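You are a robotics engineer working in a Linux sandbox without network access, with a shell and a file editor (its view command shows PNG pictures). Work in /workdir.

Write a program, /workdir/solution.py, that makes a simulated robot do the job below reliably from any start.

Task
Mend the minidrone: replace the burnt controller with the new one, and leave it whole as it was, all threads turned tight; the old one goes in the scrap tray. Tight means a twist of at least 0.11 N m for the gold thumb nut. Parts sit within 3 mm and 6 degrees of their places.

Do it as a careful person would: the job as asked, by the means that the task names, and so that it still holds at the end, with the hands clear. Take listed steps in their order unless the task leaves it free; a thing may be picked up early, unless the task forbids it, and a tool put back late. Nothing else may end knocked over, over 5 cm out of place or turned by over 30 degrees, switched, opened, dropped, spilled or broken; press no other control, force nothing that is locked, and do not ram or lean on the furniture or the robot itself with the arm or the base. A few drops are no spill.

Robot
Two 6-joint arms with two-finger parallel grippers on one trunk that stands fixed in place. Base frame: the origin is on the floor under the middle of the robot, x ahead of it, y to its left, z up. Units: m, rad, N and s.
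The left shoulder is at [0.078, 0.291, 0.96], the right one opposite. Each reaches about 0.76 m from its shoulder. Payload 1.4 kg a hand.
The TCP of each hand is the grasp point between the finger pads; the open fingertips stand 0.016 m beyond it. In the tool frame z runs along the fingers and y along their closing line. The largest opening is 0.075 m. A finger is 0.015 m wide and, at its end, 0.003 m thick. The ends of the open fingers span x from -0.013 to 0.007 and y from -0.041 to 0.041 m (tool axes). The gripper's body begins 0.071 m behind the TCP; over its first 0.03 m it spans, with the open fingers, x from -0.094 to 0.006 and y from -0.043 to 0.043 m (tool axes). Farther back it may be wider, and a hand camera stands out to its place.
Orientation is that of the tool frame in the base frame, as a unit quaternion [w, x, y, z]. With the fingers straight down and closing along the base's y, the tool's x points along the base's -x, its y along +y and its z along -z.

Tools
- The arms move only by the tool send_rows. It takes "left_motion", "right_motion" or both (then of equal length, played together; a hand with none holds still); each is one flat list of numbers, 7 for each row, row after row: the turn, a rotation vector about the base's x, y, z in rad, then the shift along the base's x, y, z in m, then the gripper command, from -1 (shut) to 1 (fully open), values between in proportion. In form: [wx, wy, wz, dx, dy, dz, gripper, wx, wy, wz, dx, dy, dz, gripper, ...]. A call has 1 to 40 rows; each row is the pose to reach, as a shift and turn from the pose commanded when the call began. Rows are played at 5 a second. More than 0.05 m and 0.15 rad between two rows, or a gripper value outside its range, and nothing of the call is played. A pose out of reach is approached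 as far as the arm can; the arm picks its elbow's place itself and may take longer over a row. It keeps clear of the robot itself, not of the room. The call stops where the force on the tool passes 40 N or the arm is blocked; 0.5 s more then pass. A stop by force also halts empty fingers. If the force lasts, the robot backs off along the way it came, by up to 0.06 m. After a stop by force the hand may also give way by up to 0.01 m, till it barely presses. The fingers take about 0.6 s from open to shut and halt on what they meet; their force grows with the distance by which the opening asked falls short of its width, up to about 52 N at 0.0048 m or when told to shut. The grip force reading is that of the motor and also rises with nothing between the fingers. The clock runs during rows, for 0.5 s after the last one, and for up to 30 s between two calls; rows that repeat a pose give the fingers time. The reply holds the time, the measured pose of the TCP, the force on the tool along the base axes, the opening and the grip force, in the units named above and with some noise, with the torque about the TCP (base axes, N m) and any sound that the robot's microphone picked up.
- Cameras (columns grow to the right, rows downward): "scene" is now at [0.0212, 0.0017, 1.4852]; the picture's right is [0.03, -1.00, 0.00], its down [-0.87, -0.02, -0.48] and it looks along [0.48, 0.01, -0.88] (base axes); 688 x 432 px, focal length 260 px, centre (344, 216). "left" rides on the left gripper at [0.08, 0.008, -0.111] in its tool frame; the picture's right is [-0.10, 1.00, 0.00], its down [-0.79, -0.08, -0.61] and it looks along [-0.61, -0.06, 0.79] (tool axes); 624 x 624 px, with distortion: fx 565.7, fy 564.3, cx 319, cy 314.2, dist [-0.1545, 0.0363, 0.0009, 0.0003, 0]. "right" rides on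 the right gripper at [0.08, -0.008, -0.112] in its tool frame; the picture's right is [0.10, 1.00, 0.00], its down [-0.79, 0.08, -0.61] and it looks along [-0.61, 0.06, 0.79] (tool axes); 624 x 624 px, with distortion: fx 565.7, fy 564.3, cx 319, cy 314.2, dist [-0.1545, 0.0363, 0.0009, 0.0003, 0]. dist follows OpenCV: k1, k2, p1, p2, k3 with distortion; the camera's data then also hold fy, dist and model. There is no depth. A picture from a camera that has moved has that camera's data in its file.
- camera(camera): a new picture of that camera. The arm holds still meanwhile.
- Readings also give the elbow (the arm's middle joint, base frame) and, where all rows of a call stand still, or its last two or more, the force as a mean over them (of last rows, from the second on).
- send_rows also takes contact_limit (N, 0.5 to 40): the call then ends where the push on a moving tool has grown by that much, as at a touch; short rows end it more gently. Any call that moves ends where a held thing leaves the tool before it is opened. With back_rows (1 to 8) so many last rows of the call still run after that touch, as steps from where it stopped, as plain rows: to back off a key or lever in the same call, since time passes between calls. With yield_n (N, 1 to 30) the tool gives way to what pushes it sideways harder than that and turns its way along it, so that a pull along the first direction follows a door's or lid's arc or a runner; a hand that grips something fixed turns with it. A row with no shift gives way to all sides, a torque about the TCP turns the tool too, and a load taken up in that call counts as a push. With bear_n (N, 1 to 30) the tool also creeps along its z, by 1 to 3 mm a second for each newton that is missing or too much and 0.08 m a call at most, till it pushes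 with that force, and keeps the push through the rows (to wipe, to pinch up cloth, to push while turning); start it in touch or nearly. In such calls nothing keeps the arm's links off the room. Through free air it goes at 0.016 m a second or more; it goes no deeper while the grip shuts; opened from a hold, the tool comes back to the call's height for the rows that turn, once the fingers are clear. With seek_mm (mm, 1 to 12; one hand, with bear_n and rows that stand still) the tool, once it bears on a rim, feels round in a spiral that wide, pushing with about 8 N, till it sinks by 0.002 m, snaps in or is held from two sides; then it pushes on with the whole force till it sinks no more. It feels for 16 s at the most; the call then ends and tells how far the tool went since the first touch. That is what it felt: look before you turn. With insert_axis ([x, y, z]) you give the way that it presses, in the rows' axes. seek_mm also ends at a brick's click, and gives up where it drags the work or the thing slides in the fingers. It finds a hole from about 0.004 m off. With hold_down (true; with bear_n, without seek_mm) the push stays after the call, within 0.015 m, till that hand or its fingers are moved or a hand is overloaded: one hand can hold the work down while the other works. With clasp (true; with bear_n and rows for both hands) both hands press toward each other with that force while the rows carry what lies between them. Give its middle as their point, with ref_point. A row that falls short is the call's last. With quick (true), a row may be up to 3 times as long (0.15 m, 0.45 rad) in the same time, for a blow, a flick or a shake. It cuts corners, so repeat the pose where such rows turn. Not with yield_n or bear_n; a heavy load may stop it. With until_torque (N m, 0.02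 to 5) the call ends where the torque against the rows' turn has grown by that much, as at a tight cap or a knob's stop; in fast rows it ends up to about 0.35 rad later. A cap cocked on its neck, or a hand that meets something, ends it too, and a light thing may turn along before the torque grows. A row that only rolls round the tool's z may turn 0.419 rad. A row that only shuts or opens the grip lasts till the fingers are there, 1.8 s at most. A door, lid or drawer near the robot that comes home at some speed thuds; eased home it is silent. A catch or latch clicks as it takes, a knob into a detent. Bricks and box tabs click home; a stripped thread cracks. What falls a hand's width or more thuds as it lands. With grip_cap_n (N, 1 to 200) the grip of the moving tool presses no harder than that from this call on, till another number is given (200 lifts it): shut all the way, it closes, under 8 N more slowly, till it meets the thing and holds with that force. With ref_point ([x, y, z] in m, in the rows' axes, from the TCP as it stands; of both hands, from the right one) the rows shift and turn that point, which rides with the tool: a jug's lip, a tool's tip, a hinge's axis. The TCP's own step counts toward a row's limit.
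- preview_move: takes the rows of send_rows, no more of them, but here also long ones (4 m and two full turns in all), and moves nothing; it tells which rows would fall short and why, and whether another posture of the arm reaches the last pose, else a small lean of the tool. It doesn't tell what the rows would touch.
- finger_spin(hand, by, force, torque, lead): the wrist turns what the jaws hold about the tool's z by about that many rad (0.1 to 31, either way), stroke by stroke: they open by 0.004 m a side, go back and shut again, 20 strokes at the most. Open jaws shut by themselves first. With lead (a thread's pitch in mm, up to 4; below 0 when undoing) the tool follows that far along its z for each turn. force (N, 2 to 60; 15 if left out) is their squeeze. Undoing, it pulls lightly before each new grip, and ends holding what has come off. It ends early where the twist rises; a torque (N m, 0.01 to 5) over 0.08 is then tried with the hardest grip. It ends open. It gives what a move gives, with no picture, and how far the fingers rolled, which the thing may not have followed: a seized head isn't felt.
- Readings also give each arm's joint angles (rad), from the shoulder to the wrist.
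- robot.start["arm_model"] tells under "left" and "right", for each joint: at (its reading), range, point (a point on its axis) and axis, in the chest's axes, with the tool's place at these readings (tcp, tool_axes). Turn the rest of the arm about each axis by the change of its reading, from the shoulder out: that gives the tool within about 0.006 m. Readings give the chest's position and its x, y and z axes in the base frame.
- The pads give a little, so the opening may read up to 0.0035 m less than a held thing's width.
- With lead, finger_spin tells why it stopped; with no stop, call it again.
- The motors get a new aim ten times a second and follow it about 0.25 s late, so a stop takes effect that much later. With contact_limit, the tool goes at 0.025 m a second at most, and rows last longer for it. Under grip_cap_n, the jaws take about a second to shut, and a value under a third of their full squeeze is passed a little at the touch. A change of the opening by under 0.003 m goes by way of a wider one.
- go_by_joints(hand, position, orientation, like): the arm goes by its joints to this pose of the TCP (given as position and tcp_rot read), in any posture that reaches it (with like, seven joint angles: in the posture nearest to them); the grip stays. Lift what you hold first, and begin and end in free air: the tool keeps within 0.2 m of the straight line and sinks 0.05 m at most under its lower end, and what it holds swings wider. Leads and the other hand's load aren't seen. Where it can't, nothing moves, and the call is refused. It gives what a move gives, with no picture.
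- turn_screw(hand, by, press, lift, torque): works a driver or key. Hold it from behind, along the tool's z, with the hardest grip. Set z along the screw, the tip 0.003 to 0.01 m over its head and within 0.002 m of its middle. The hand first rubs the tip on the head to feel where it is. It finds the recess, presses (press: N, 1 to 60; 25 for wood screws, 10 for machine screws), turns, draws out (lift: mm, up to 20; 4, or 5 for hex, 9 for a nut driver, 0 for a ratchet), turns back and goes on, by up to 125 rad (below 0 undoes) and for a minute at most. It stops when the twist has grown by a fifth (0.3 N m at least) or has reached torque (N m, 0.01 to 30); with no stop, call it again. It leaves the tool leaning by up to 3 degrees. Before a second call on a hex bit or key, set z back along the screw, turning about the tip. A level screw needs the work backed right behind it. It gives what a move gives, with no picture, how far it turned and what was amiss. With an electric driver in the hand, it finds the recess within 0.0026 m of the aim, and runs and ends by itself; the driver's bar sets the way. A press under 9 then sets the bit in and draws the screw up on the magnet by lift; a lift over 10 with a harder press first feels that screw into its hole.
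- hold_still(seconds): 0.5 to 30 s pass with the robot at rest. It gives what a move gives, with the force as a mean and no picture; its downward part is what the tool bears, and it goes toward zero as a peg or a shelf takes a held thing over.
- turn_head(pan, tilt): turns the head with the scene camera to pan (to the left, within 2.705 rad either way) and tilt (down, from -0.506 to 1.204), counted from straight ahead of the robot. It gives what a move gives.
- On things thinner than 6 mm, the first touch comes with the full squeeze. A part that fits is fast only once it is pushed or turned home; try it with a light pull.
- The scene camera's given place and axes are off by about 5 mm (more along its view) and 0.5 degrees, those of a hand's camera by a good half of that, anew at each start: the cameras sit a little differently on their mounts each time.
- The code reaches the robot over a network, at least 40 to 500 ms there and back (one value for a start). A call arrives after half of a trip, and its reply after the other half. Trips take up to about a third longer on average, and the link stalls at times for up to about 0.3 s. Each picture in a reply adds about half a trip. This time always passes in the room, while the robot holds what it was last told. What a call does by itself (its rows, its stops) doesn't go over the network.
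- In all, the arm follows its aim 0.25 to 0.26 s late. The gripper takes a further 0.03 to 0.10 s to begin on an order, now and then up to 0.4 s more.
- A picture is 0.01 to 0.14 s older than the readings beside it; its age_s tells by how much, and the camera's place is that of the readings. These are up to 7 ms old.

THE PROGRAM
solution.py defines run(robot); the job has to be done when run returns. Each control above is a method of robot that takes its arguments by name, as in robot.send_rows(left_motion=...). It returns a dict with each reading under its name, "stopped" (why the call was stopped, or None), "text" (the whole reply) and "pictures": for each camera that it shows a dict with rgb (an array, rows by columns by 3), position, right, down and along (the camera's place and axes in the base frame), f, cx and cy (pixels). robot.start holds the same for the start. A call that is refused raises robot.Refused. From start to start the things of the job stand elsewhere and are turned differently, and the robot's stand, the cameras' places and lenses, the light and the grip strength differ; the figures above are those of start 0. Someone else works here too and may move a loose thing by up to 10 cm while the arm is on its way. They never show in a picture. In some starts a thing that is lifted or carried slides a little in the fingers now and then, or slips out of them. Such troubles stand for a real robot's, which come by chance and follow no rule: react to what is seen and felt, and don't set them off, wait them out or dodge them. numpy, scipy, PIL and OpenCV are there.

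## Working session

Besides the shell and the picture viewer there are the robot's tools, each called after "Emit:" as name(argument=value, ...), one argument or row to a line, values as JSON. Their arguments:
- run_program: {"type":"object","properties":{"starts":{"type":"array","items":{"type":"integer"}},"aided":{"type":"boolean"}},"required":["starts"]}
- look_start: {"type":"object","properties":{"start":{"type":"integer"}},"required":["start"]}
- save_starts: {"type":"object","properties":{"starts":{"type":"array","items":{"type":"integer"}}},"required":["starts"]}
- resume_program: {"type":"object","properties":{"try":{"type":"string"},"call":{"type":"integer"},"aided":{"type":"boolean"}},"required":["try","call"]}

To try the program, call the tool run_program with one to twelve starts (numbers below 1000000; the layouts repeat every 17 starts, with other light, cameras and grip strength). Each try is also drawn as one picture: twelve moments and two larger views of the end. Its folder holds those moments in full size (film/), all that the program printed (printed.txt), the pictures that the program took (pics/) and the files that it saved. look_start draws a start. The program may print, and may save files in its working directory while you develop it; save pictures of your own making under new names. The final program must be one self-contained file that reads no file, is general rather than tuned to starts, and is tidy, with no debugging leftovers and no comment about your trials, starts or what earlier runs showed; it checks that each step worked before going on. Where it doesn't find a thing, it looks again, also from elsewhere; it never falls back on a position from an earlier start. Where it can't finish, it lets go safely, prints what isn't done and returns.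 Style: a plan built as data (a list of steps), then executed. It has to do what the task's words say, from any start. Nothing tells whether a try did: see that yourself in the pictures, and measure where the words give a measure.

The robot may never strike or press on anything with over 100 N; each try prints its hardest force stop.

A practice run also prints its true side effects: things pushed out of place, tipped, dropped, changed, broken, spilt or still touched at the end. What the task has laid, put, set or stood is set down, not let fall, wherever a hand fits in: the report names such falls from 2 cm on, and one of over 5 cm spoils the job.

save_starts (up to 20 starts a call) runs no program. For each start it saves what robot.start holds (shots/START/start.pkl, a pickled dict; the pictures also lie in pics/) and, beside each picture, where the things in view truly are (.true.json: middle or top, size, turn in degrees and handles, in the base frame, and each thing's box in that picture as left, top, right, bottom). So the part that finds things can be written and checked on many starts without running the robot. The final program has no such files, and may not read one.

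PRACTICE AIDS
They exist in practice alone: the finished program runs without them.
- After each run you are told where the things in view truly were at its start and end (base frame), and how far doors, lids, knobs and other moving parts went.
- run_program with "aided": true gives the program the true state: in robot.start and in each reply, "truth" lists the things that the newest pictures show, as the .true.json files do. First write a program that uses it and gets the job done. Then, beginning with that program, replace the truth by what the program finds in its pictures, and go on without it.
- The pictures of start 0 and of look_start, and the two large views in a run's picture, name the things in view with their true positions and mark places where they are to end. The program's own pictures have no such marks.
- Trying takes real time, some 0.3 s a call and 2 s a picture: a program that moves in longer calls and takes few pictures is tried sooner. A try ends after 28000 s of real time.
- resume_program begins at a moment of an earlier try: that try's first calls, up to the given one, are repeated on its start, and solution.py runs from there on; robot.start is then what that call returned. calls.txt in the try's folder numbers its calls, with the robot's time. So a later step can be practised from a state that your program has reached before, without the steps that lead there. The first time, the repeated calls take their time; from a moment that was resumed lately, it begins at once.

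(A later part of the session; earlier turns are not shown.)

```bash
cd /workdir && cat src/f_job.py
```

```text
# ------------------------------------------------------------------- the job

TILTS, FAR_TILTS = (.22, .32, .42, .5), (.32, .5, .58, .66)
GRIP_FORCE, NUT_FORCE = 25, 30
TIGHT = .24                                                  # N m
LEAD = .00075 / (2 * np.pi)                                  # how far a nut rises for each radian
LOOSE_RISE, THREAD_RISE = .0044, .0048                       # between these heights a nut comes off its thread
SEARCH = (0, 0, .0012, -.0012, .0022, -.0022)                # how far ahead of its seat a part is offered, try by try


def grasp(kind, yaw, tilt):
    """The tool's pose in a part's frame."""
    height = kind.low + .004 * np.cos(tilt) + .007 * np.sin(tilt)
    return shift(0, kind.bulge / 2 * abs(np.cos(yaw)), height) @ hand_turn(yaw, tilt) @ shift(.0015, 0, -.012)


def gape(kind):
    return kind.width + kind.bulge / 2 + .015


def footprint(kind):
    """Points that a part covers on the bench."""
    return np.c_[grid((0, 0), 1, .5).reshape(-1, 2) * kind.size, np.zeros(25)]


def fingerprint(kind, G):
    """Points that the open fingertips cover in the grasp G."""
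    return apply(G, [[x, side * (gape(kind) / 2 + .003), .016] for x in (-.007, .007) for side in (-1, 1)])


class Job:
    def __init__(self, robot):
        self.robot = robot
        self.arms = [Arm(robot, side) for side in ('right', 'left')]
        self.jig = Thing('jig', JIG, play=FIXED)
        self.frame = Thing('frame', FRAME, self.jig, play=SEATED)
        self.tray = Thing('scrap tray', TRAY)
        self.things = [self.jig, self.frame, self.tray, Thing('new controller', CONTROLLER, None, shift(z=.0265)),
                       Thing('burnt controller', CONTROLLER, self.frame, shift(z=.0265), SEATED),
                       Thing('flight board', BOARD, self.frame, shift(z=.0355), SEATED),
                       Thing('canopy', CANOPY, self.frame, shift(z=.052), SEATED),
                       Thing('first nut', NUT, self.frame, shift(0, -STUD_Y, .054), THREADED),
                       Thing('second nut', NUT, self.frame, shift(0, STUD_Y, .054), THREADED)]
        self.named = {thing.name: thing for thing in self.things}
        self.bench = None

    # ---- seeing

    def family(self, root, arm=None):
        """A thing on the bench with what it carries, and what the arm holds."""
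        return [root] + [thing for thing in self.things if thing is not root and thing.root in (root, arm)]

    def accept(self, arm, things, fit):
        """Takes over what a fit tells about the things and about the arm."""
        for thing, local, count in zip(things, fit.locals, fit.counts):
            thing.met, thing.shown = count
            if thing.share > .2 and thing is not things[0]:
                thing.local = local
        root = things[0]
        trace_before(arm)
        root.local = root.local if root is self.jig else level(arm.eye @ fit.seen, BENCH)
        arm.anchor(root.pose @ inv(arm.mount @ fit.seen))
        trace_look(self, arm, things, fit)

    def picture(self, arm):
        view = arm.picture()
        if arm.gap > WIDE - .001 and len(arm.finger_views) < 4:
            arm.calibrate(view)
        return view

    def look(self, arm, root, span=20):
        """Measures where the hand is with respect to a thing on the bench."""
        view, things = self.picture(arm), self.family(root, arm)
        for span in dict.fromkeys((span, 90, 0)):
            fit = track(view, things, inv(arm.eye) @ root.pose, arm, span)
            if share_of(things, fit) > root.kind.sure:
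                self.accept(arm, things, fit)
                self.check_hold(arm, view)
                return view
            trace('weak look', span, fit.counts)
        raise Trouble('the %s is not where it was' % root.name)

    def check_course(self, arm):
        """Sets the arm right by the jig, where enough of it is in view."""
        things = self.family(self.jig, arm)
        fit = track(self.picture(arm), things, inv(arm.eye) @ self.jig.pose, arm, 60)
        if share_of(things, fit, 100) > .5 and fit.counts[1, 0] > 15:
            self.accept(arm, things, fit)

    def check_hold(self, arm, view, doubt=False):
        """Follows a held part that has slid in the fingers."""
        part = self.held(arm)
        if part and not self.grips(arm, part):
            raise Trouble('the %s has slipped out' % part.name)
        if part and (doubt or part.share < .5):
            pivot = arm.pose @ shift(z=.012)
            guesses = [pivot @ pose(rot([0, pitch, 0])) @ inv(pivot) @ part.pose for pitch in (0, -.15, .15, -.3, .3)]
            P, share = match(view, arm, part.kind, guesses, 48, LOOSE)[0]
            trace('refit', part.name, part.share, share, mm(difference(P, part.pose)))
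            if share > part.share + (.05 if doubt else .2):
                part.local = inv(arm.pose) @ P

    def check_place(self, part):
        if part.share < part.kind.sure - .06:
            self.lose(part)
            raise Trouble('the %s is not where it was' % part.name)

    def grips(self, arm, part):
        return -.003 < arm.gap - part.kind.width < .002 + part.kind.bulge

    def vacant(self, thing, place):
        """Whether a place on the bench is not taken by the thing's twin or by the jig."""
        others = [other for other in self.things if other is not thing and (other.kind is thing.kind or other is self.jig)]
        return all(np.abs((inv(other.pose) @ place)[:2, 3]).max() > 1.1 * other.kind.size[0] for other in others)

    def places_like(self, thing, view, eye, screens, centre, radius):
        return [place for place in patches(view, eye, screens, thing.kind, centre, radius, BENCH) if self.vacant(thing, place)]

    def glance(self, thing, view):
        """Sets the thing where the head's picture shows it, and tells whether it does so clearly."""
        guesses = []
        for place in self.places_like(thing, view, view.given, [], np.array([.5, 0]), .45):
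            fit = recognise(view, self.family(thing), view.given, place)
            guesses.append(place)
            if share_of(self.family(thing), fit) > .5:
                thing.local = standing(view.given, fit.seen)
                return True
        thing.local = guesses[0] if guesses else thing.local
        return False

    def overview(self, pan=0., tilt=1.):
        for arm in self.arms:
            arm.rest()
        self.robot.turn_head(pan=pan, tilt=tilt)
        return View(self.robot.camera(camera='scene')['pictures']['scene'])

    def viewpoint(self, place, arms, heading=None, aside=0):
        """An arm and a pose from which its camera looks at a place."""
        for tilt in (.2, .35, .5):
            for arm in arms:
                bearing = arm.chain.bearing(place)
                for yaw in [heading] * (heading is not None) + [bearing + turn for turn in (0, .8, -.8, 1.5, -1.5)]:
                    T = shift(*place[:2, 3], TRAVEL + .01) @ spin(yaw + aside) @ shift(-.01 - .2 * tilt) @ hand_turn(0, tilt)
                    if arm.bend(T) > .55:
                        return arm, T
        return None, None

    def haunts(self, thing):
        """Where to look for a thing: where it was last, near there, where the head sees its colour, round the jig."""
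        last = thing.pose
        yield last
        yield from (shift(.08 * np.cos(angle), .08 * np.sin(angle)) @ last for angle in np.arange(4) * np.pi / 2)
        view = self.overview()
        yield from self.places_like(thing, view, view.given, [], last[:2, 3], .4)
        yield from (self.jig.pose @ spin(angle) @ shift(.19) for angle in np.arange(8) * np.pi / 4)

    def spot(self, arm, thing, place):
        """Takes a picture and finds the thing in it. Else gives the place, if any, that is worth a closer look."""
        view, things = self.picture(arm), self.family(thing, arm)
        spots = self.places_like(thing, view, arm.eye, arm.screens(), place[:2, 3], .15)
        for spot in [None] + spots:
            if spot is None:
                fit = track(view, things, inv(arm.eye) @ thing.pose, arm, 130 if thing is self.jig else 60)
            else:
                fit = recognise(view, things, arm.eye, spot @ spin(yaw_of(thing.pose)), arm)
            seen = right_way(view, thing, arm.eye, fit.seen)
            trace('find', thing.name, spot is not None and mm(spot[:2, 3] - place[:2, 3]), round(share_of(things, fit), 2))
            if seen is not None and share_of(things, fit) > thing.kind.sure + .05 and self.vacant(thing, arm.eye @ seen):
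                self.accept(arm, things, fit._replace(seen=seen))
                return True, None
        return False, spots[0] if spots else None

    def find(self, thing, arms=None):
        """Finds a thing on the bench with a hand's camera."""
        for place in self.haunts(thing):
            for turn in (0, .7, -.7):
                near = sorted(self.arms, key=lambda arm: apart(arm.pose, place))
                arm, T = self.viewpoint(place, arms or near, thing.heading, turn)
                if arm is None:
                    break
                if thing is not self.jig:
                    self.meet(arm)
                self.go(arm, T, None if self.held(arm) else WIDE)
                found, place = self.spot(arm, thing, place)
                if found:
                    return arm
                if place is None:
                    break
        raise Trouble('the %s is not to be seen' % thing.name)

    def spot_on_drone(self, arm, part):
        """Takes a picture and tells whether it shows a dropped part on the drone or its jig."""
        view, kind, seat = self.look(arm, self.jig, 60), part.kind, self.frame.pose @ part.seat
        twins = [other.pose for other in self.things if other.kind is kind and other is not part]
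        leans = [np.eye(4)] + [pose(rot(spin(way)[:3, 0] * .4)) for way in np.arange(0 if kind is NUT else 8) * np.pi / 4]
        guesses = [place @ lean @ spin(yaw) for floor in (BENCH + .015, BENCH + .05)
                   for place in patches(view, arm.eye, arm.screens(), kind, self.jig.pose[:2, 3], .125, floor)[:3]
                   for lean in leans for yaw in np.arange(-.01, kind.period, np.pi / 12)]
        for P, share in match(view, arm, kind, guesses, 28, part.play)[:4]:
            seen = right_way(view, part, arm.eye, inv(arm.eye) @ P)
            trace('on drone', share, seen is not None, mm((inv(self.frame.pose) @ P)[:3, 3]), lean_of(P))
            if seen is not None and share > kind.sure + .15 and all(apart(P, twin) > .015 for twin in twins):
                part.local = arm.eye @ seen
                part.hand_to(self.jig, part.play)
                if kind is NUT and apart(P, seat) < .004:
                    part.base, part.local, part.play = self.frame, up(part.seat, self.rise(part)), THREADED
                return True
        return False

    def look_for(self, part):
        """Finds a dropped part: on the drone, if it fell near there, or else on the bench."""
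        arms = sorted(self.arms, key=lambda arm: arm.distance(part.pose[:3, 3]))
        for turn in (0, .9, -.9) if apart(part.pose, self.jig.pose) < .13 else ():
            arm, T = self.viewpoint(self.jig.pose, arms, None, turn)
            self.go(arm, T, WIDE)
            if self.spot_on_drone(arm, part):
                break
        else:
            part.play = STANDING if part.kind is NUT else LYING
            self.find(part)
        part.dropped = False

    # ---- choosing

    def held(self, arm):
        return next((thing for thing in self.things if thing.base is arm), None)

    def clearance(self, part):
        """A function that gives how far points are from the bench's edge and from all things but the part."""
        free = self.bench.bare.copy()
        for thing in self.things:
            for P in [thing.pose] * (thing.base is None) + [thing.berth]:
                if P is not None and thing is not part:
                    free &= ~self.bench.covered(thing.kind, P, .008 if thing.kind.width else .012 if thing is self.tray else .002)
        return self.bench.clearance(free)

    def bare_places(self, part):
        """Poses on the bench with room for the part and the fingers, the handiest first."""
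        least, here, found = self.clearance(part), part.pose, []
        points = np.r_[footprint(part.kind), fingerprint(part.kind, grasp(part.kind, np.pi / 2, 0))]
        places = self.bench.places[::2, ::2].reshape(-1, 2)
        away = np.linalg.norm(places - (here[:2, 3] + self.jig.pose[:2, 3]) / 2, axis=1)
        mover = part.base if isinstance(part.base, Arm) else min(self.arms, key=lambda arm: arm.distance(here[:3, 3]))
        nearest = np.min([arm.distance(places) for arm in self.arms], 0)
        effort = away + 2 * np.maximum(nearest - .46, 0) + np.maximum(mover.distance(places) - .48, 0)
        for yaw in yaw_of(self.jig.pose) + np.arange(8) * np.pi / 4:
            room = least(places[:, None] + apply(spin(yaw), points)[:, :2])
            cost = effort + .025 * abs(wrap(yaw - yaw_of(here))) + 900 * np.maximum(.022 - room, 0) ** 2
            found += [(cost[i], *places[i], yaw) for i in np.nonzero((room > .005) & (away < .3))[0]]
        return [shift(x, y, BENCH) @ spin(yaw) for _, x, y, yaw in sorted(found)]

    def yaws(self, part, far=False):
        """The ways to grip a part. Only one that lies far out is also gripped the way that does not suit the drone."""
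        return np.arange(8) * np.pi / 4 if part.kind is NUT else (np.pi / 2, -np.pi / 2) + (0, np.pi) * far

    def works(self, arm, T):
        """Whether the arm gets to T from above, with its camera clear of the drone."""
        camera = apply(inv(self.jig.pose) @ T, CAMERA_CHIN)[:, None]
        top = .073 if self.named['canopy'].root is self.jig else .060
        peaks = np.array([(*motor, .055) for motor in MOTORS] + [(0, y, top) for y in (-STUD_Y, 0, STUD_Y)])
        clear = (np.linalg.norm((camera - peaks)[..., :2], axis=-1) > .033) | (camera[..., 2] > peaks[:, 2] + .007)
        return clear.all() and arm.bend(T) > .55 and arm.bend(up(T, .045)) > .4

    def fouls(self, part, T):
        """Whether the open fingers, coming down to T round a part, meet the drone or its jig."""
        fingers = apply(T, finger_points(gape(part.kind)))
        return any((apply(inv(thing.pose), fingers) @ piece.planes[:-1, :3].T + piece.planes[:-1, 3] < 0).all(1).any()
                   for thing in self.family(self.jig) if thing is not part for piece in thing.kind.model)

    def grasps(self, part, P, arms=None, tilts=TILTS, far=False):
        """The arms and grasps that can take the part at P, the best first."""
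        least, found, astray = self.clearance(part), [], part.base is self.jig and np.allclose(P, part.pose)
        for arm in arms or self.arms:
            for tilt in tilts:
                for yaw in self.yaws(part, far):
                    G = grasp(part.kind, yaw, tilt)
                    T = P @ G
< truncated lines 280-449 >
...      raise Trouble('the %s does not come to lie on the bench' % part.name)
        arm.anchor(up(arm.pose, goal[2, 3] - arm.pose[2, 3]))
        self.let_go(part, None, STANDING if part.kind is NUT else LYING)
        part.local, part.berth = level(part.local, BENCH), None
        self.look(arm, part, 60)

    def rise(self, part):
        return (inv(self.frame.pose @ part.seat) @ part.pose)[2, 3]

    # ---- turning nuts

    def axis(self, nut):
        """The upright pose at a nut, turned as the frame is."""
        return shift(*nut.pose[:3, 3]) @ spin(yaw_of(self.frame.pose))

    def sweep(self, arm, P, G, start, end):
        """Commands that turn the hand from P @ spin(start) @ G to P @ spin(end) @ G."""
        count = int(abs(end - start) / .38) + 3
        speeds = np.minimum(1, .4 * np.minimum(np.arange(count) + 1, count - np.arange(count)))
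        path = [arm.aim]
        for yaw in start + (end - start) * np.cumsum(speeds) / speeds.sum():
            path.append(arm.angles(P @ spin(yaw) @ G, path[-1]))
        return arm.ahead(path[1:])

    def wind(self, arm, nut, G, start, end):
        """One stroke: shuts the fingers, turns, opens them and turns back."""
        P, here = self.axis(nut), arm.command
        arm.bias += .5 * (arm.aim - arm.q)
        there, back = self.sweep(arm, P, G, start, end), self.sweep(arm, P, G, end, start)
        arm.play([here] + there + [there[-1]] * 2 + back, [0.] * (len(there) + 2) + [gape(NUT)] * (len(back) + 1),
                 quick=True, grip_cap_n=NUT_FORCE)
        self.look(arm, self.jig)
        trace('wind', mm(self.rise(nut), 2), mm(difference(arm.pose, nut.pose @ spin(start) @ G)[:3]))
        self.check_place(nut)
        if np.linalg.norm(difference(arm.pose, self.axis(nut) @ spin(start) @ G)[:3]) > .0045:
            self.straddle(arm, nut, spin(start) @ G)

    def turn_back(self, arm, nut, G, start, end):
        arm.relax(gape(NUT))
        arm.play(self.sweep(arm, self.axis(nut), G, start, end), quick=True)
        self.look(arm, self.jig)
        self.check_place(nut)

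    def comes_off(self, arm, nut, turn):
        """Turns a gripped nut and lifts it a little. Tells whether that takes it off its stud. If not, the drone
        has come along and is put back."""
        def height():
            self.look(arm, self.jig)
            return (inv(self.frame.pose) @ arm.pose)[2, 3]

        gain = 0
        try:
            arm.play(turn, quick=True)
            arm.relax()
            before, start, known = height(), arm.pose, (arm.offsets, arm.anchors)
            self.frame.play = LOOSE
            for aim in np.arange(.003, .016, .002):
                arm.move(up(start, aim))
                lift = arm.pose[2, 3] - start[2, 3]
                if lift > .0025:
                    gain = height() - before
                    arm.offsets, arm.anchors = known
                    trace('pulled', mm(self.rise(nut)), 'lift', mm(lift), 'gain', mm(gain))
                    if lift > .0045 or not .0005 < gain < .002:
                        break
            for step in range(0 if gain > .002 else 7):
                arm.move(shift(*spin(2 * step)[:2, 0] * .001 * min(step, 3), -.002 - .001 * step) @ start)
                trace('put back', mm(difference(arm.pose, start)[:3]))
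                if arm.pose[2, 3] < start[2, 3] + .001:
                    break
        finally:
            self.frame.local, self.frame.play = self.frame.seat, SEATED
            if gain <= .002:
                nut.base, nut.local, nut.play = self.frame, up(nut.seat, THREAD_RISE), THREADED
        return nut.base is arm

    def catch_thread(self, nut):
        """Sets a nut on its stud and gives it a short turn, until it holds against a light pull."""
        arm, tilt, least, most = nut.stroke
        start = min(most, (least + most) / 2 + .4)
        self.fetch(nut, lambda: [self.frame.pose @ nut.seat @ spin(start - yaw) for yaw in self.yaws(nut)], [arm], [tilt])
        nut.local, end = nut.local @ spin(heading_of(inv(nut.local)) - start), start - .8
        for ahead in SEARCH:
            excess = self.offer(nut, ahead) - NUT.rise
            P, G = self.axis(nut), spin(-start) @ inv(nut.local)
            if not self.comes_off(arm, nut, self.sweep(arm, up(P, -.005), G, start, end)):
                return self.turn_back(arm, nut, grasp(NUT, 0, tilt), end, most)
            if abs(excess) < .003:                           # it stood on the stud's tip, which gauges its depth
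                ray = apply(nut.pose, [0, 0, NUT.height]) - arm.eye[:3, 3]
                nut.local, nut.play = inv(arm.pose) @ shift(*-ray * excess / ray[2]) @ nut.pose, GAUGED
        raise Trouble('the %s does not catch its thread' % nut.name)

    def tighten(self, arm, nut, G, start, end, force):
        """Turns a nut in short steps. Tells whether the wrist has come to trail as it does at a tight one."""
        def turn_to(yaw):
            arm.move(P @ spin(yaw) @ G, .03)
            return arm.command[5] - arm.q[5]

        P, yaw, torque = self.axis(nut), start - .25, 0
        idle = turn_to(yaw)
        arm.play([arm.command] * 3, 0., grip_cap_n=force)
        while yaw > end + .25:
            yaw -= .25 if torque < TIGHT / 2 else .12
            torque = abs(turn_to(yaw) - idle) * WRIST_STIFFNESS
            trace('twist', round(torque, 2))
            if torque > TIGHT:
                arm.relax(gape(NUT))
                return True
        self.turn_back(arm, nut, G, yaw, start)
        return False

    # ---- the steps of the plan

    def survey(self):
        for pan, tilt in ((0., 1.), (.4, .9), (-.4, .9)):
            view = self.overview(pan, tilt)
            if self.glance(self.jig, view):
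                break
        else:
            raise Trouble('the drone is not to be seen')
        loose = [self.tray, self.named['new controller']]
        for thing in loose:
            thing.local = self.jig.pose
            self.glance(thing, view)
        self.bench = BenchMap(view, self.jig, loose)

    def meet(self, arm):
        """Lets an arm see the drone from above before it first goes near it."""
        if not arm.anchors:
            self.find(self.jig, [arm])

    def make_room(self, part):
        """Keeps a place on the bench for a part, so that those set aside earlier do not take it."""
        places = self.bare_places(part)
        if part.base is None:
            ends = self.grasps(part, self.frame.pose @ part.seat)
            arms = list(dict(self.grasps(part, part.pose)))
            part.berth = next((place for place in places if any(self.works(arm, place @ G) for arm, G in ends)
                               and self.grasps(part, place, arms)), None)
        else:
            way = self.route(part, part.pose, places)
            part.berth = way and way[2]

    def unscrew(self, nut):
        if nut.base is not self.frame:
            return
        arm, tilt, start, end = nut.stroke = self.stroke(nut)
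        G = grasp(NUT, 0, tilt)
        self.straddle(arm, nut, spin(start) @ G)
        for _ in range(int(60 / (end - start))):
            if self.rise(nut) < LOOSE_RISE:
                self.wind(arm, nut, G, start, end)
                continue
            P = self.axis(nut)
            self.close(arm, nut)
            if self.comes_off(arm, nut, self.sweep(arm, up(P, .001), G, start, end)):
                arm.move(up(arm.pose, .015))
                return self.look(arm, self.jig)
            self.turn_back(arm, nut, G, end, start)
        raise Trouble('the %s does not come off' % nut.name)

    def set_aside(self, part):
        if part.play is THREADED:
            self.unscrew(part)
        if part.base is not None:
            self.set_down(part, self.fetch(part, lambda: self.bare_places(part)))

    def read_arrow(self, board):
        """The flight board's arrow tells which way round the boards sit in the frame."""
        arms = sorted(self.arms, key=lambda arm: -apart(arm.pose, arm.home))
        for aside in (0, .7, -.7):
            arm, T = self.viewpoint(board.pose, arms, heading_of(arms[0].pose), aside)
            self.go(arm, T, WIDE)
            view = self.look(arm, self.jig, 60)
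            turn = way_round(view, BOARD, inv(arm.eye) @ board.pose)
            if turn is not None:
                board.local = board.seat = board.seat @ turn
                old, new = self.named['burnt controller'], self.named['new controller']
                old.local = old.seat = new.seat = level(board.seat, old.seat[2, 3])
                return
        raise Trouble('the arrow on the %s is not to be seen' % board.name)

    def in_tray(self, part):
        return (np.abs((inv(self.tray.pose) @ part.pose)[:3, 3]) < (.045, .03, .02)).all()

    def scrap(self, part):
        if not isinstance(part.base, Arm):
            self.find(self.tray)
        if part.base is None and self.find(part) and self.in_tray(part):
            return part.hand_to(self.tray, LOOSE)
        turns = [spin(eighth * np.pi / 4) for eighth in (2, 6, 0, 4, 1, 3, 5, 7)]
        goal = self.fetch(part, lambda: [self.tray.pose @ shift(z=.004) @ turn for turn in turns])
        arm, inside = part.base, inv(self.tray.pose) @ goal
        self.go(arm, up(goal @ inv(part.local), .07))
        self.look(arm, self.tray, 90)
        goal = self.tray.pose @ inside @ inv(part.local)
        arm.move(up(goal, .015), .012)
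        self.press(arm, goal, .025)
        self.let_go(part, self.tray, LOOSE)
        self.look(arm, self.tray, 60)
        trace('in the tray', mm(part.local[:3, 3]), part.share)
        if part.share < .2 or not self.in_tray(part):
            self.lose(part)
            raise Trouble('the %s is not seen to lie in the tray' % part.name)

    def offer(self, part, ahead):
        """Lowers a held part over its pins or studs. Gives how far above its seat it has come to rest."""
        arm = part.base

        def goal():
            T = self.frame.pose @ part.seat @ inv(part.local)
            return shift(*spin(heading_of(T))[:3, 0] * ahead) @ T

        self.go(arm, up(goal(), part.kind.rise + .025))
        self.check_hold(arm, self.look(arm, self.jig, 60), doubt=ahead != 0 and part.kind is not NUT)
        self.servo(arm, self.jig, lambda: up(goal(), part.kind.rise + .004), .0007, tries=6)
        self.press(arm, goal(), .008)
        self.look(arm, self.jig)
        trace('offered', mm((inv(self.frame.pose @ part.seat) @ part.pose)[:3, 3]))
        return self.rise(part)

    def fit(self, part):
        self.fetch(part, lambda: [self.frame.pose @ part.seat])
        for ahead in SEARCH:
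            if self.offer(part, ahead) < .0025:
                arm = self.let_go(part, self.frame, LOOSE)
                self.look(arm, self.jig)
                miss = difference(part.local, part.seat)
                trace('seated', mm(miss), part.share)
                if part.share < .2 or np.linalg.norm(miss[:3]) > .002 or np.linalg.norm(miss[3:]) > .06:
                    raise Trouble('the %s does not sit right' % part.name)
                part.play = SEATED
                return
            part.base.move(up(part.base.pose, part.kind.rise + .008 - self.rise(part)))
        raise Trouble('the %s does not go home' % part.name)

    def screw_on(self, nut):
        arm, tilt, end, start = nut.stroke
        G = grasp(NUT, 0, tilt)
        if nut.base is self.frame:
            self.straddle(arm, nut, spin(start) @ G)
        else:
            self.catch_thread(nut)
        for _ in range(int(50 / (start - end))):
            if self.rise(nut) > LEAD * (start - end) + .0003:
                self.wind(arm, nut, G, start, end)
        for force in NUT_FORCE + np.linspace(0, 15, int(10 / (start - end)) + 3):
            if self.tighten(arm, nut, G, start, end, force):
                self.look(arm, self.jig)
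                trace('tight', mm(self.rise(nut), 2), nut.share)
                trace_truth(self, 'nut')
                if nut.share > .3 and self.rise(nut) < .001:
                    return arm.move(up(arm.pose, .03), .008)
                break
        raise Trouble('the %s is not down and tight' % nut.name)

    def withdraw(self):
        for arm in self.arms:
            arm.rest()

    # ---- carrying out the plan

    def lose(self, part):
        """Takes a part to have dropped, somewhere near where it was."""
        part.hand_to(None, STANDING if part.kind is NUT else LOOSE)
        part.local, part.dropped = level(part.local, BENCH), True

    def recover(self):
        """After a mishap: notes what has been lost, frees the empty hands and lifts them clear."""
        for arm in self.arms:
            part = self.held(arm)
            if part and not self.grips(arm, part):
                self.lose(part)
            if arm.pose[2, 3] < TRAVEL:
                arm.relax(None if self.held(arm) else min(WIDE, max(arm.opening, arm.gap + .012)))
                arm.move(raised(arm.pose), .01)

    def take_step(self, action, *names):
        for part in self.things:
            if part.dropped:
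                self.look_for(part)
        getattr(self, action)(*(self.named[name] for name in names))

    def attempt(self, action, *arguments):
        try:
            action(*arguments)
            return True
        except (Trouble, self.robot.Refused) as trouble:
            print('Trouble: %s.' % trouble)
            trace_trouble(self, trouble)
            return False

    def carry_out(self, plan):
        """Takes the steps in turn, each again after a mishap. Gives those that are not done."""
        for index, step in enumerate(plan):
            trace_step(self, *step)
            for _ in range(8):
                if self.attempt(self.take_step, *step):
                    break
                self.attempt(self.recover)
            else:
                return plan[index:]
        return []

    def give_up(self):
        for part in filter(None, map(self.held, self.arms)):
            self.attempt(self.put_aside, part)
        self.attempt(self.recover)
        self.attempt(self.withdraw)


PLAN = [('survey',), ('find', 'new controller'), ('find', 'scrap tray'),
        ('make_room', 'new controller'), ('make_room', 'canopy'), ('make_room', 'flight board'),
        ('unscrew', 'first nut'), ('set_aside', 'first nut'),
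        ('unscrew', 'second nut'), ('set_aside', 'second nut'),
        ('set_aside', 'canopy'),
        ('read_arrow', 'flight board'), ('set_aside', 'flight board'),
        ('scrap', 'burnt controller'),
        ('fit', 'new controller'), ('fit', 'flight board'), ('fit', 'canopy'),
        ('screw_on', 'first nut'), ('screw_on', 'second nut'),
        ('withdraw',)]


def run(robot):
    job = Job(robot)
    undone = job.carry_out(PLAN)
    if undone:
        job.give_up()
        print('Not done: %s.' % '; '.join(' '.join(step).replace('_', ' ') for step in undone))
    else:
        print('The minidrone is mended.')
```

```bash
cd /workdir && sed -n 278,452p src/f_job.py
```

```text
                    G = grasp(part.kind, yaw, tilt)
                    T = P @ G
                    if self.works(arm, T) and not (astray and self.fouls(part, T)):
                        cramped = max(0, .01 - least(apply(P, fingerprint(part.kind, G)))) if P[2, 3] < BENCH + .005 else 0
                        failures = sum(side == arm.side and np.allclose(G, H) for side, H in part.failed_grasps)
                        strain = tilt + .05 * abs(arm.chain.roll(T)) + arm.distance(P[:3, 3]) + max(0, .95 - arm.bend(T))
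                        found.append((strain + 2 * abs(T[2, 1]) + 100 * cramped + .25 * failures, arm, G))
        return [entry[1:] for entry in sorted(found, key=lambda entry: entry[0])]

    def route(self, part, P, goals, *means):
        """An arm, a grasp and a goal such that the part gets there from P in one go."""
        for arm, G in self.grasps(part, P, *means):
            for goal in goals:
                if self.works(arm, goal @ G):
                    return arm, G, goal
        return None

    def detour(self, part, goals, *means):
        """The route to a place on the bench from which the part gets to one of the goals in one go, or else in two."""
        begins = self.grasps(part, part.pose) or self.grasps(part, part.pose, None, FAR_TILTS, part.base is not self.frame)
        places = self.bare_places(part) if begins else []
        for _ in range(2):
            ends = {(arm, G.tobytes()): (arm, G) for goal in goals[:8] for arm, G in self.grasps(part, goal, *means)}
            goals, means = [], ()
            for place in places:
                if any(self.works(arm, place @ G) for arm, G in ends.values()):
                    goals.append(place)
                    for arm, G in begins:
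                        if self.works(arm, place @ G):
                            return arm, G, place
        return None

    def stroke(self, nut):
        """The arm, its tilt, and the least and greatest yaw of the longest turn that it can give a nut on its stud."""
        P, best = level(self.frame.pose @ nut.seat, BENCH + nut.seat[2, 3]), (0,)
        for arm in self.arms:
            turns = arm.chain.bearing(P) - yaw_of(P) + np.arange(-18, 19) * .1
            for tilt in (.26, .34, .42, .5):
                good = turns[[self.works(arm, P @ grasp(NUT, yaw, tilt)) for yaw in turns]]
                for run in np.split(good, np.nonzero(np.diff(good) > .15)[0] + 1) if len(good) else []:
                    worth = np.ptp(run) - 2 * tilt - arm.distance(P[:3, 3]) + 2
                    best = max(best, (worth, arm, tilt, run[0], run[-1]), key=lambda entry: entry[0])
        if not best[0]:
            raise Trouble('no arm can turn the %s' % nut.name)
        trace('stroke', best[1].side, np.round(best[2:], 2))
        return best[1:]

    # ---- handling

    def go(self, arm, T, opening=None):
        for other in self.arms:
            if other is not arm:
                other.rest()
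        arm.travel(T, opening)

    def servo(self, arm, root, goal, tolerance, opening=None, tries=5):
        """Comes to rest at goal(), which is measured anew with each look. A hand that has come down low and near
        enough stays there, for what it holds may have caught on."""
        for _ in range(tries):
            arm.settle(goal(), opening)
            self.look(arm, root)
            miss = difference(arm.pose, goal())
            trace('servo', mm(miss))
            if np.linalg.norm(miss * [1, 1, .2, .02, .02, .03]) < (.0025 if miss[2] < -.003 else tolerance):
                return

    def straddle(self, arm, part, G):
        """Brings the open fingers to both sides of a part, to the grasp G."""
        root, start = part.root, yaw_of(part.pose)

        def goal():
            P = part.pose
            return P @ spin(0 if part.kind.period else start - yaw_of(P)) @ G

        self.meet(arm)
        clear = max(piece.top for piece in part.kind.model) - part.kind.low + (.003 if root is self.jig else .007)
        slack = .0011 + part.kind.low / 4
        self.go(arm, up(goal(), clear + .03), WIDE)
        self.look(arm, root, 60)
        for _ in range(4):
            self.servo(arm, root, lambda: up(goal(), clear), .0018, gape(part.kind))
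            self.check_place(part)
            arm.lower(goal(), .8 * slack)
            self.look(arm, root)
            miss = difference(arm.pose, goal())
            trace('straddle', mm(miss))
            if np.linalg.norm(miss[:2]) < (.0025 if root is self.jig else .004) and abs(miss[2]) < slack:
                return
            arm.move(up(arm.pose, clear))
        raise Trouble('the fingers do not get round the %s' % part.name)

    def close(self, arm, part):
        """Shuts the fingers on a part, which centres it between them."""
        arm.relax(0., grip_cap_n=NUT_FORCE if part.kind is NUT else GRIP_FORCE)
        trace('gap', arm.gap)
        if not self.grips(arm, part):
            raise Trouble('the fingers have not got the %s' % part.name)
        local = inv(arm.pose) @ part.pose
        local[1, 3] = -local[1, 1] * part.kind.bulge / 2
        if part.kind is NUT:
            local = local @ spin(heading_of(inv(local)) - np.pi / 2)
        part.base, part.local, part.play = arm, local, UPRIGHT if part.kind is NUT else HELD

    def pick(self, arm, part, G):
        root = part.root
        part.failed_grasps.append((arm.side, G))
        self.straddle(arm, part, G)
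        self.close(arm, part)
        part.failed_grasps.clear()
        arm.move(up(arm.pose, part.kind.rise + .008 if root is self.jig else .015))
        if root is self.jig:
            self.look(arm, root)

    def fetch(self, part, goals, *means):
        """Takes a part so that the hand can bring it to one of goals(), by way of the bench if need be."""
        for _ in range(4):
            if isinstance(part.base, Arm):
                for goal in goals():
                    if self.works(part.base, goal @ inv(part.local)):
                        return goal
                self.put_aside(part)
            if part.base is None:
                self.find(part)
            choices = goals()
            way = self.route(part, part.pose, choices, *means) or self.detour(part, choices, *means)
            if not way:
                raise Trouble('no arm can move the %s' % part.name)
            arm, G, goal = way
            trace('route', part.name, arm.side, mm((inv(self.jig.pose) @ goal)[:3, 3], 0), round(yaw_of(goal), 2), round(heading_of(part.pose @ G), 2))
            self.pick(arm, part, G)
            if any(goal is choice for choice in choices):
                return goal
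            self.set_down(part, goal)
        raise Trouble('the %s does not get into a hand' % part.name)

    def put_aside(self, part):
        arm = part.base
        for place in self.bare_places(part):
            if self.works(arm, place @ inv(part.local)):
                return self.set_down(part, place)
        raise Trouble('there is no room for the %s' % part.name)

    def press(self, arm, goal, deepest):
        """Lowers the hand step by step toward goal and beyond. Tells whether something has come to bear it."""
        heights = [arm.pose[2, 3] - goal[2, 3]]
        for aim in np.arange(heights[0] - .005, -deepest, -.005):
            arm.move(up(goal, aim))
            heights.append(arm.pose[2, 3] - goal[2, 3])
            trace('press', mm(aim), mm(heights[-1]))
            if len(heights) > 2 and heights[-3] - heights[-1] < .004:
                return arm.relax()
        arm.relax()

    def let_go(self, part, base, play):
        arm = part.base
        arm.relax(gape(part.kind))
        part.heading = heading_of(arm.pose)
        part.hand_to(base, play)
        arm.move(up(arm.pose, .03), .008)
        return arm

    def set_down(self, part, place):
        arm, goal = part.base, place @ inv(part.local)
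        trace('set down', part.name, mm((inv(self.jig.pose) @ place)[:2, 3], 0), round(yaw_of(place), 2), 'room', mm(self.clearance(part)(apply(place, footprint(part.kind))), 0))
        self.go(arm, up(goal, .045))
        self.check_course(arm)
        arm.move(up(goal, .02), .008)
        if not self.press(arm, goal, .035) or arm.pose[2, 3] > goal[2, 3] + .012:
            self.bench.bare &= ~self.bench.covered(part.kind, place, 0)
            arm.move(up(goal, .045), .008)
            self.check_hold(arm, self.picture(arm), doubt=True)
            raise Trouble('the %s does not come to lie on the bench' % part.name)
        arm.anchor(up(arm.pose, goal[2, 3] - arm.pose[2, 3]))
        self.let_go(part, None, STANDING if part.kind is NUT else LYING)
        part.local, part.berth = level(part.local, BENCH), None
```

```bash
cd /workdir && cat src/d_arm.py
```

```text
# ---------------------------------------------------------------------- arms

JOINTS = [0, 1, 3, 4, 5, 6]                                  # the third joint of the readings never moves
FRICTION = np.array([7.5, 28, 15, 16, 16, 15]) * 1e-3        # how far each joint trails its command
DOWNWARD = np.array([1, 1, 1, -1, 1, 1])                     # the ways the joints turn on a last approach
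OFFSET_SPREAD = np.repeat([.03, .008], (6, 3))
WRIST_STIFFNESS = 8.5                                        # N m for each radian that the last joint trails
WIDE = 0.075
TRAVEL = BENCH + .12                                         # at this height the hand clears the drone
NEAREST = 0.26                                               # nearer than this the hand meets the robot's stand


class Trouble(Exception):
    """A step did not come off."""


def hand_turn(yaw, tilt):
    """Fingers down and leaning by tilt toward yaw, with the camera behind them."""
    return pose(rot([0, 0, yaw]) @ rot([0, -tilt, 0]) @ np.diag([-1., 1, -1]))


def heading_of(T):
    return np.arctan2(-T[1, 0], -T[0, 0])


def up(T, height):
    return shift(z=height) @ T


def raised(T):
    return up(T, max(0, TRAVEL - T[2, 3]))


class Chain:
    """The kinematics of one arm."""

    def __init__(self, start, side):
        model, chest = start['arm_model'][side], np.array(start['chest position'])
        self.axes = np.array(model['axis'])[JOINTS]
        self.axes /= np.linalg.norm(self.axes, axis=1)[:, None]
        self.points = np.array(model['point'])[JOINTS] + chest
        self.rest = np.array(model['at'])[JOINTS]
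        self.range = np.array(model['range'])[JOINTS]
        self.tool = pose(rot(rotvec(np.array(model['tool_axes']).T)), model['tcp'] + chest)

    def forward(self, q):
        """The tool's pose and its Jacobian."""
        T, points, axes = np.eye(4), [], []
        for axis, point, angle in zip(self.axes, self.points, q - self.rest):
            points.append(apply(T, point))
            axes.append(T[:3, :3] @ axis)
            turn = rot(axis * angle)
            T = T @ pose(turn, point - turn @ point)
        T = T @ self.tool
        return T, np.r_[np.cross(axes, T[:3, 3] - points).T, np.transpose(axes)]

    def pose(self, q):
        return self.forward(q)[0]

    def bearing(self, T):
        return np.arctan2(T[1, 3] - self.points[0, 1], T[0, 3] - self.points[0, 0])

    def roll(self, T):
        """How far the hand is turned from the way the arm points."""
        return wrap(heading_of(T) - self.bearing(T))

    def guess(self, T):
        """Rough joint angles for T, with the elbow up."""
        sense = self.axes[0, 2]
        return np.array([sense * self.bearing(T), .6, 1.3, 1, 1.57, -sense * self.roll(T)])

    def solve(self, T, q):
        """The joint angles near q that give T, or None."""
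        q = np.array(q, float)
        for _ in range(20):
            at, J = self.forward(q)
            error = difference(T, at)
            if np.abs(error).max() < 1e-6:
                return q
            step = np.linalg.solve(J.T @ J + 1e-6 * np.eye(6), J.T @ error)
            q += step * min(1, 0.4 / np.abs(step).max())
            if q[2] < .1:
                break
        return None


class Arm:
    """One arm with its hand camera. Poses are true ones: the joint readings put right by the offsets last seen,
    which are an angle for each joint and a shift of the whole arm."""

    def __init__(self, robot, side):
        self.robot, self.side, self.chain = robot, side, Chain(robot.start, side)
        self.offsets, self.bias = np.zeros(9), np.zeros(6)
        self.take(robot.start)
        self.command, self.aim, self.opening = self.q.copy(), self.q.copy(), self.gap
        view = View(robot.start['pictures'][side])
        self.given_mount = inv(self.chain.pose(self.q)) @ view.given
        self.mount, self.finger_views, self.anchors = self.given_mount, [], []
        self.calibrate(view)
        self.home = shift(.28, np.sign(self.chain.points[0, 1]) * .4, .98) @ hand_turn(0, 0)

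    def take(self, reply):
        """Merges the rounded readings of joints and tool into joint angles."""
        q = np.array(reply[self.side + '_joint angles'])[JOINTS]
        w, *xyz = reply[self.side + '_tcp_rot']
        at, J = self.chain.forward(q)
        error = difference(pose(Rotation.from_quat([*xyz, w]).as_matrix(), reply[self.side + '_position']), at)
        weight = 1 / np.repeat([7e-5, 6e-4], 3)
        self.q = q + np.linalg.lstsq(np.r_[J * weight[:, None], np.eye(6) / 5e-4],
                                     np.r_[error * weight, np.zeros(6)], rcond=None)[0]
        self.gap = reply[self.side + '_finger_gap']
        return reply

    def pose_at(self, q):
        return shift(*self.offsets[6:]) @ self.chain.pose(q + self.offsets[:6])

    @property
    def pose(self):
        return self.pose_at(self.q)

    @property
    def eye(self):
        return self.pose @ self.mount

    def room(self, q):
        """How far these readings are from the joints' limits."""
        return np.minimum(q - self.chain.range[:, 0], self.chain.range[:, 1] - q).min()

    def readings(self, T, near):
        """The joint readings near the given ones at which the tool is at T, or None."""
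        q = self.chain.solve(shift(*-self.offsets[6:]) @ T, near + self.offsets[:6])
        return None if q is None else q - self.offsets[:6]

    def bend(self, T):
        """How far the elbow is bent at T; nought where the arm is too near its stand or its limits."""
        if T[0, 3] < NEAREST or abs(self.chain.roll(T)) > 2.1:
            return 0
        q = self.readings(T, self.chain.guess(T))
        return q[2] if q is not None and self.room(q) > (.09 if self.anchors else .18) else 0

    def distance(self, places):
        return np.linalg.norm(places[..., :2] - self.chain.points[0, :2], axis=-1)

    def angles(self, T, near):
        """The readings for T; where that is just out of reach, for T with the hand leaning outward."""
        bearing = self.chain.bearing(T)
        for lean in np.arange(0, .5, .02):
            q = self.readings(moved(T, lean * np.array([0, 0, 0, np.sin(bearing), -np.cos(bearing), 0])), near)
            if q is not None and q[2] > .3 and self.room(q) > .035:
                return q
        raise Trouble('a pose is out of reach')

    def play(self, commands, openings=None, **options):
        """Sends joint commands as rows, with the fingers' opening for each."""
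        openings = np.broadcast_to(self.opening if openings is None else openings, len(commands))
        most = (.13, .4) if options.get('quick') else (.045, .14)
        rows, last = [], self.command
        for command, opening in zip(commands, openings):
            step = difference(self.chain.pose(command), self.chain.pose(last))
            count = int(max(np.linalg.norm(step[:3]) / most[0], np.linalg.norm(step[3:]) / most[1])) + 1
            rows += [(last + (command - last) * (i + 1) / count, opening) for i in range(count)]
            last = command
        rows += rows[-1:] * 2 * ('quick' in options)
        for first in range(0, len(rows), 40):
            batch, origin = rows[first:first + 40], self.chain.pose(self.command)
            motion = [float(number) for command, opening in batch for number in
                      (*np.roll(difference(self.chain.pose(command), origin), 3), np.clip(2 * opening / WIDE - 1, -1, 1))]
            reply = self.take(self.robot.send_rows(**{self.side + '_motion': motion}, **options))
            self.command, self.opening = batch[-1]
            trace_play(self)
            if reply['stopped']:
                self.take(self.robot.hold_still(seconds=.5))
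                self.command, self.aim = self.q.copy(), self.q.copy()
                raise Trouble('the arm stopped: %s' % reply['stopped'])
        return reply

    def ahead(self, path):
        """Commands that run ahead of a path of joint angles by what friction takes."""
        lead, last, commands = np.clip(self.command - self.bias - self.aim, -FRICTION, FRICTION), self.aim, []
        for q in path:
            lead = np.clip(lead + 8 * (q - last), -FRICTION, FRICTION)
            commands.append(q + lead + self.bias)
            last = q
        self.aim = last
        return commands

    def line(self, T, pace, start=None):
        """Joint angles along the straight way to T, slowing toward its end. What is level in the hand stays so."""
        path, chain = [self.aim if start is None else start], self.chain
        here = self.pose_at(path[0])
        turn = chain.bearing(T) + chain.roll(T) - chain.bearing(here) - chain.roll(here)
        way = difference(pose(rot([0, 0, -turn]) @ T[:3, :3], T[:3, 3]), here)
        length = max(np.linalg.norm(way[:3]), .2 * np.hypot(turn, np.linalg.norm(way[3:])))
        for part in np.linspace(0, 1, int(1.5 * length / pace) + 3)[1:] if length > 1e-4 else []:
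            part = part * part * (3 - 2 * part)
            path.append(self.angles(moved(moved(here, way * part), np.eye(6)[5] * turn * part), path[-1]))
        return path[1:] or path

    def move(self, T, pace=.004, **options):
        return self.play(self.ahead(self.line(T, pace)), **options)

    def travel(self, T, opening=None):
        """Goes to T over the top of things, taking the offsets seen nearest to there."""
        if self.anchors:
            self.offsets = min(self.anchors[::-1], key=lambda anchor: np.linalg.norm(
                difference(anchor[0], T) * np.repeat([1, .05], 3)))[1]
        path = self.line(raised(self.pose_at(self.aim)), .03)
        rising = len(path)
        for goal, pace in ((raised(T), .04), (T, .025)):
            path += self.line(goal, pace, path[-1])
        opening = self.opening if opening is None else opening
        self.play(self.ahead(path), [self.opening] * rising + [opening] * (len(path) - rising), quick=True)
        self.realign()

    def realign(self):
        """A free arm that ends far from its aim shows that the robot has changed the command by itself."""
        miss = self.aim - self.q
        if np.abs(miss).max() > .08:
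            trace('REALIGN', mm(miss, 0))
            self.command, self.aim = self.command - miss, self.q.copy()

    def rest(self):
        if np.abs(difference(self.pose, self.home)[:3]).max() > .04:
            self.travel(self.home)

    def settle(self, T, opening=None):
        """Comes to rest at T, all joints creeping up to it from the same side."""
        self.aim = self.angles(T, self.aim)
        leads = [-FRICTION - .02] * 3 + [FRICTION - short for short in np.arange(6, -1, -1) * .004] + [FRICTION] * 2 + [0]
        self.play([self.aim + self.bias + DOWNWARD * lead for lead in leads], opening)
        self.realign()
        self.bias += .4 * (self.aim - self.q)

    def lower(self, T, tolerance):
        """Comes down to T in two moves, of which the second makes up for the first, and anew if it ends too far off."""
        for _ in range(4):
            self.move(up(T, .004))
            self.move(up(T, .004 + T[2, 3] - self.pose[2, 3]))
            self.relax()
            trace('lowered', mm(self.pose[2, 3] - T[2, 3]))
            if abs(self.pose[2, 3] - T[2, 3]) < tolerance:
                return
            self.move(up(T, .012))

    def relax(self, opening=None, **options):
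        """Takes the strain off the joints, so that they stay as they are, and sets the fingers."""
        self.aim = self.q.copy()
        return self.play([self.q + self.bias] * (1 if opening is None else 3), opening, **options)

    def picture(self):
        return View(self.robot.camera(camera=self.side)['pictures'][self.side])

    def screens(self):
        return [planes @ self.mount for planes in hand_bodies(self.gap)]

    def calibrate(self, view):
        """Finds where the camera sits on the hand from the outline of the open fingers."""
        def fitted(views, mount):
            x, counts = refine(views, lambda x: [inv(mount) @ twist(x)] * len(views), lambda poses: [outline] * len(views),
                               [.003] * 6, (12, 8, 6, 4, 3, 2, 2))
            return counts[:, 0].sum(), inv(twist(x)) @ mount

        def best(views, mounts):
            return max((fitted(views, mount) for mount in mounts), key=lambda fit: fit[0])[1]

        outline, steps = finger_outline(WIDE), np.arange(-2, 3) * .0035
        self.finger_views.append(view)
        guess = best([view], [self.given_mount @ shift(*offset) for offset in product(steps, steps, (-.007, 0, .007))])
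        self.mount = best(self.finger_views, [self.mount, guess])

    def anchor(self, T):
        """Takes the least offsets that put the tool where it was seen or felt to be."""
        for _ in range(5):
            J = np.c_[self.chain.forward(self.q + self.offsets[:6])[1], np.eye(6)[:, :3]]
            wanted = difference(T, self.pose) + J @ self.offsets
            self.offsets = OFFSET_SPREAD * np.linalg.lstsq(J * OFFSET_SPREAD, wanted, rcond=None)[0]
        self.anchors = [old for old in self.anchors if np.abs(difference(old[0], T)).max() > .03] + [(T, self.offsets)]
```

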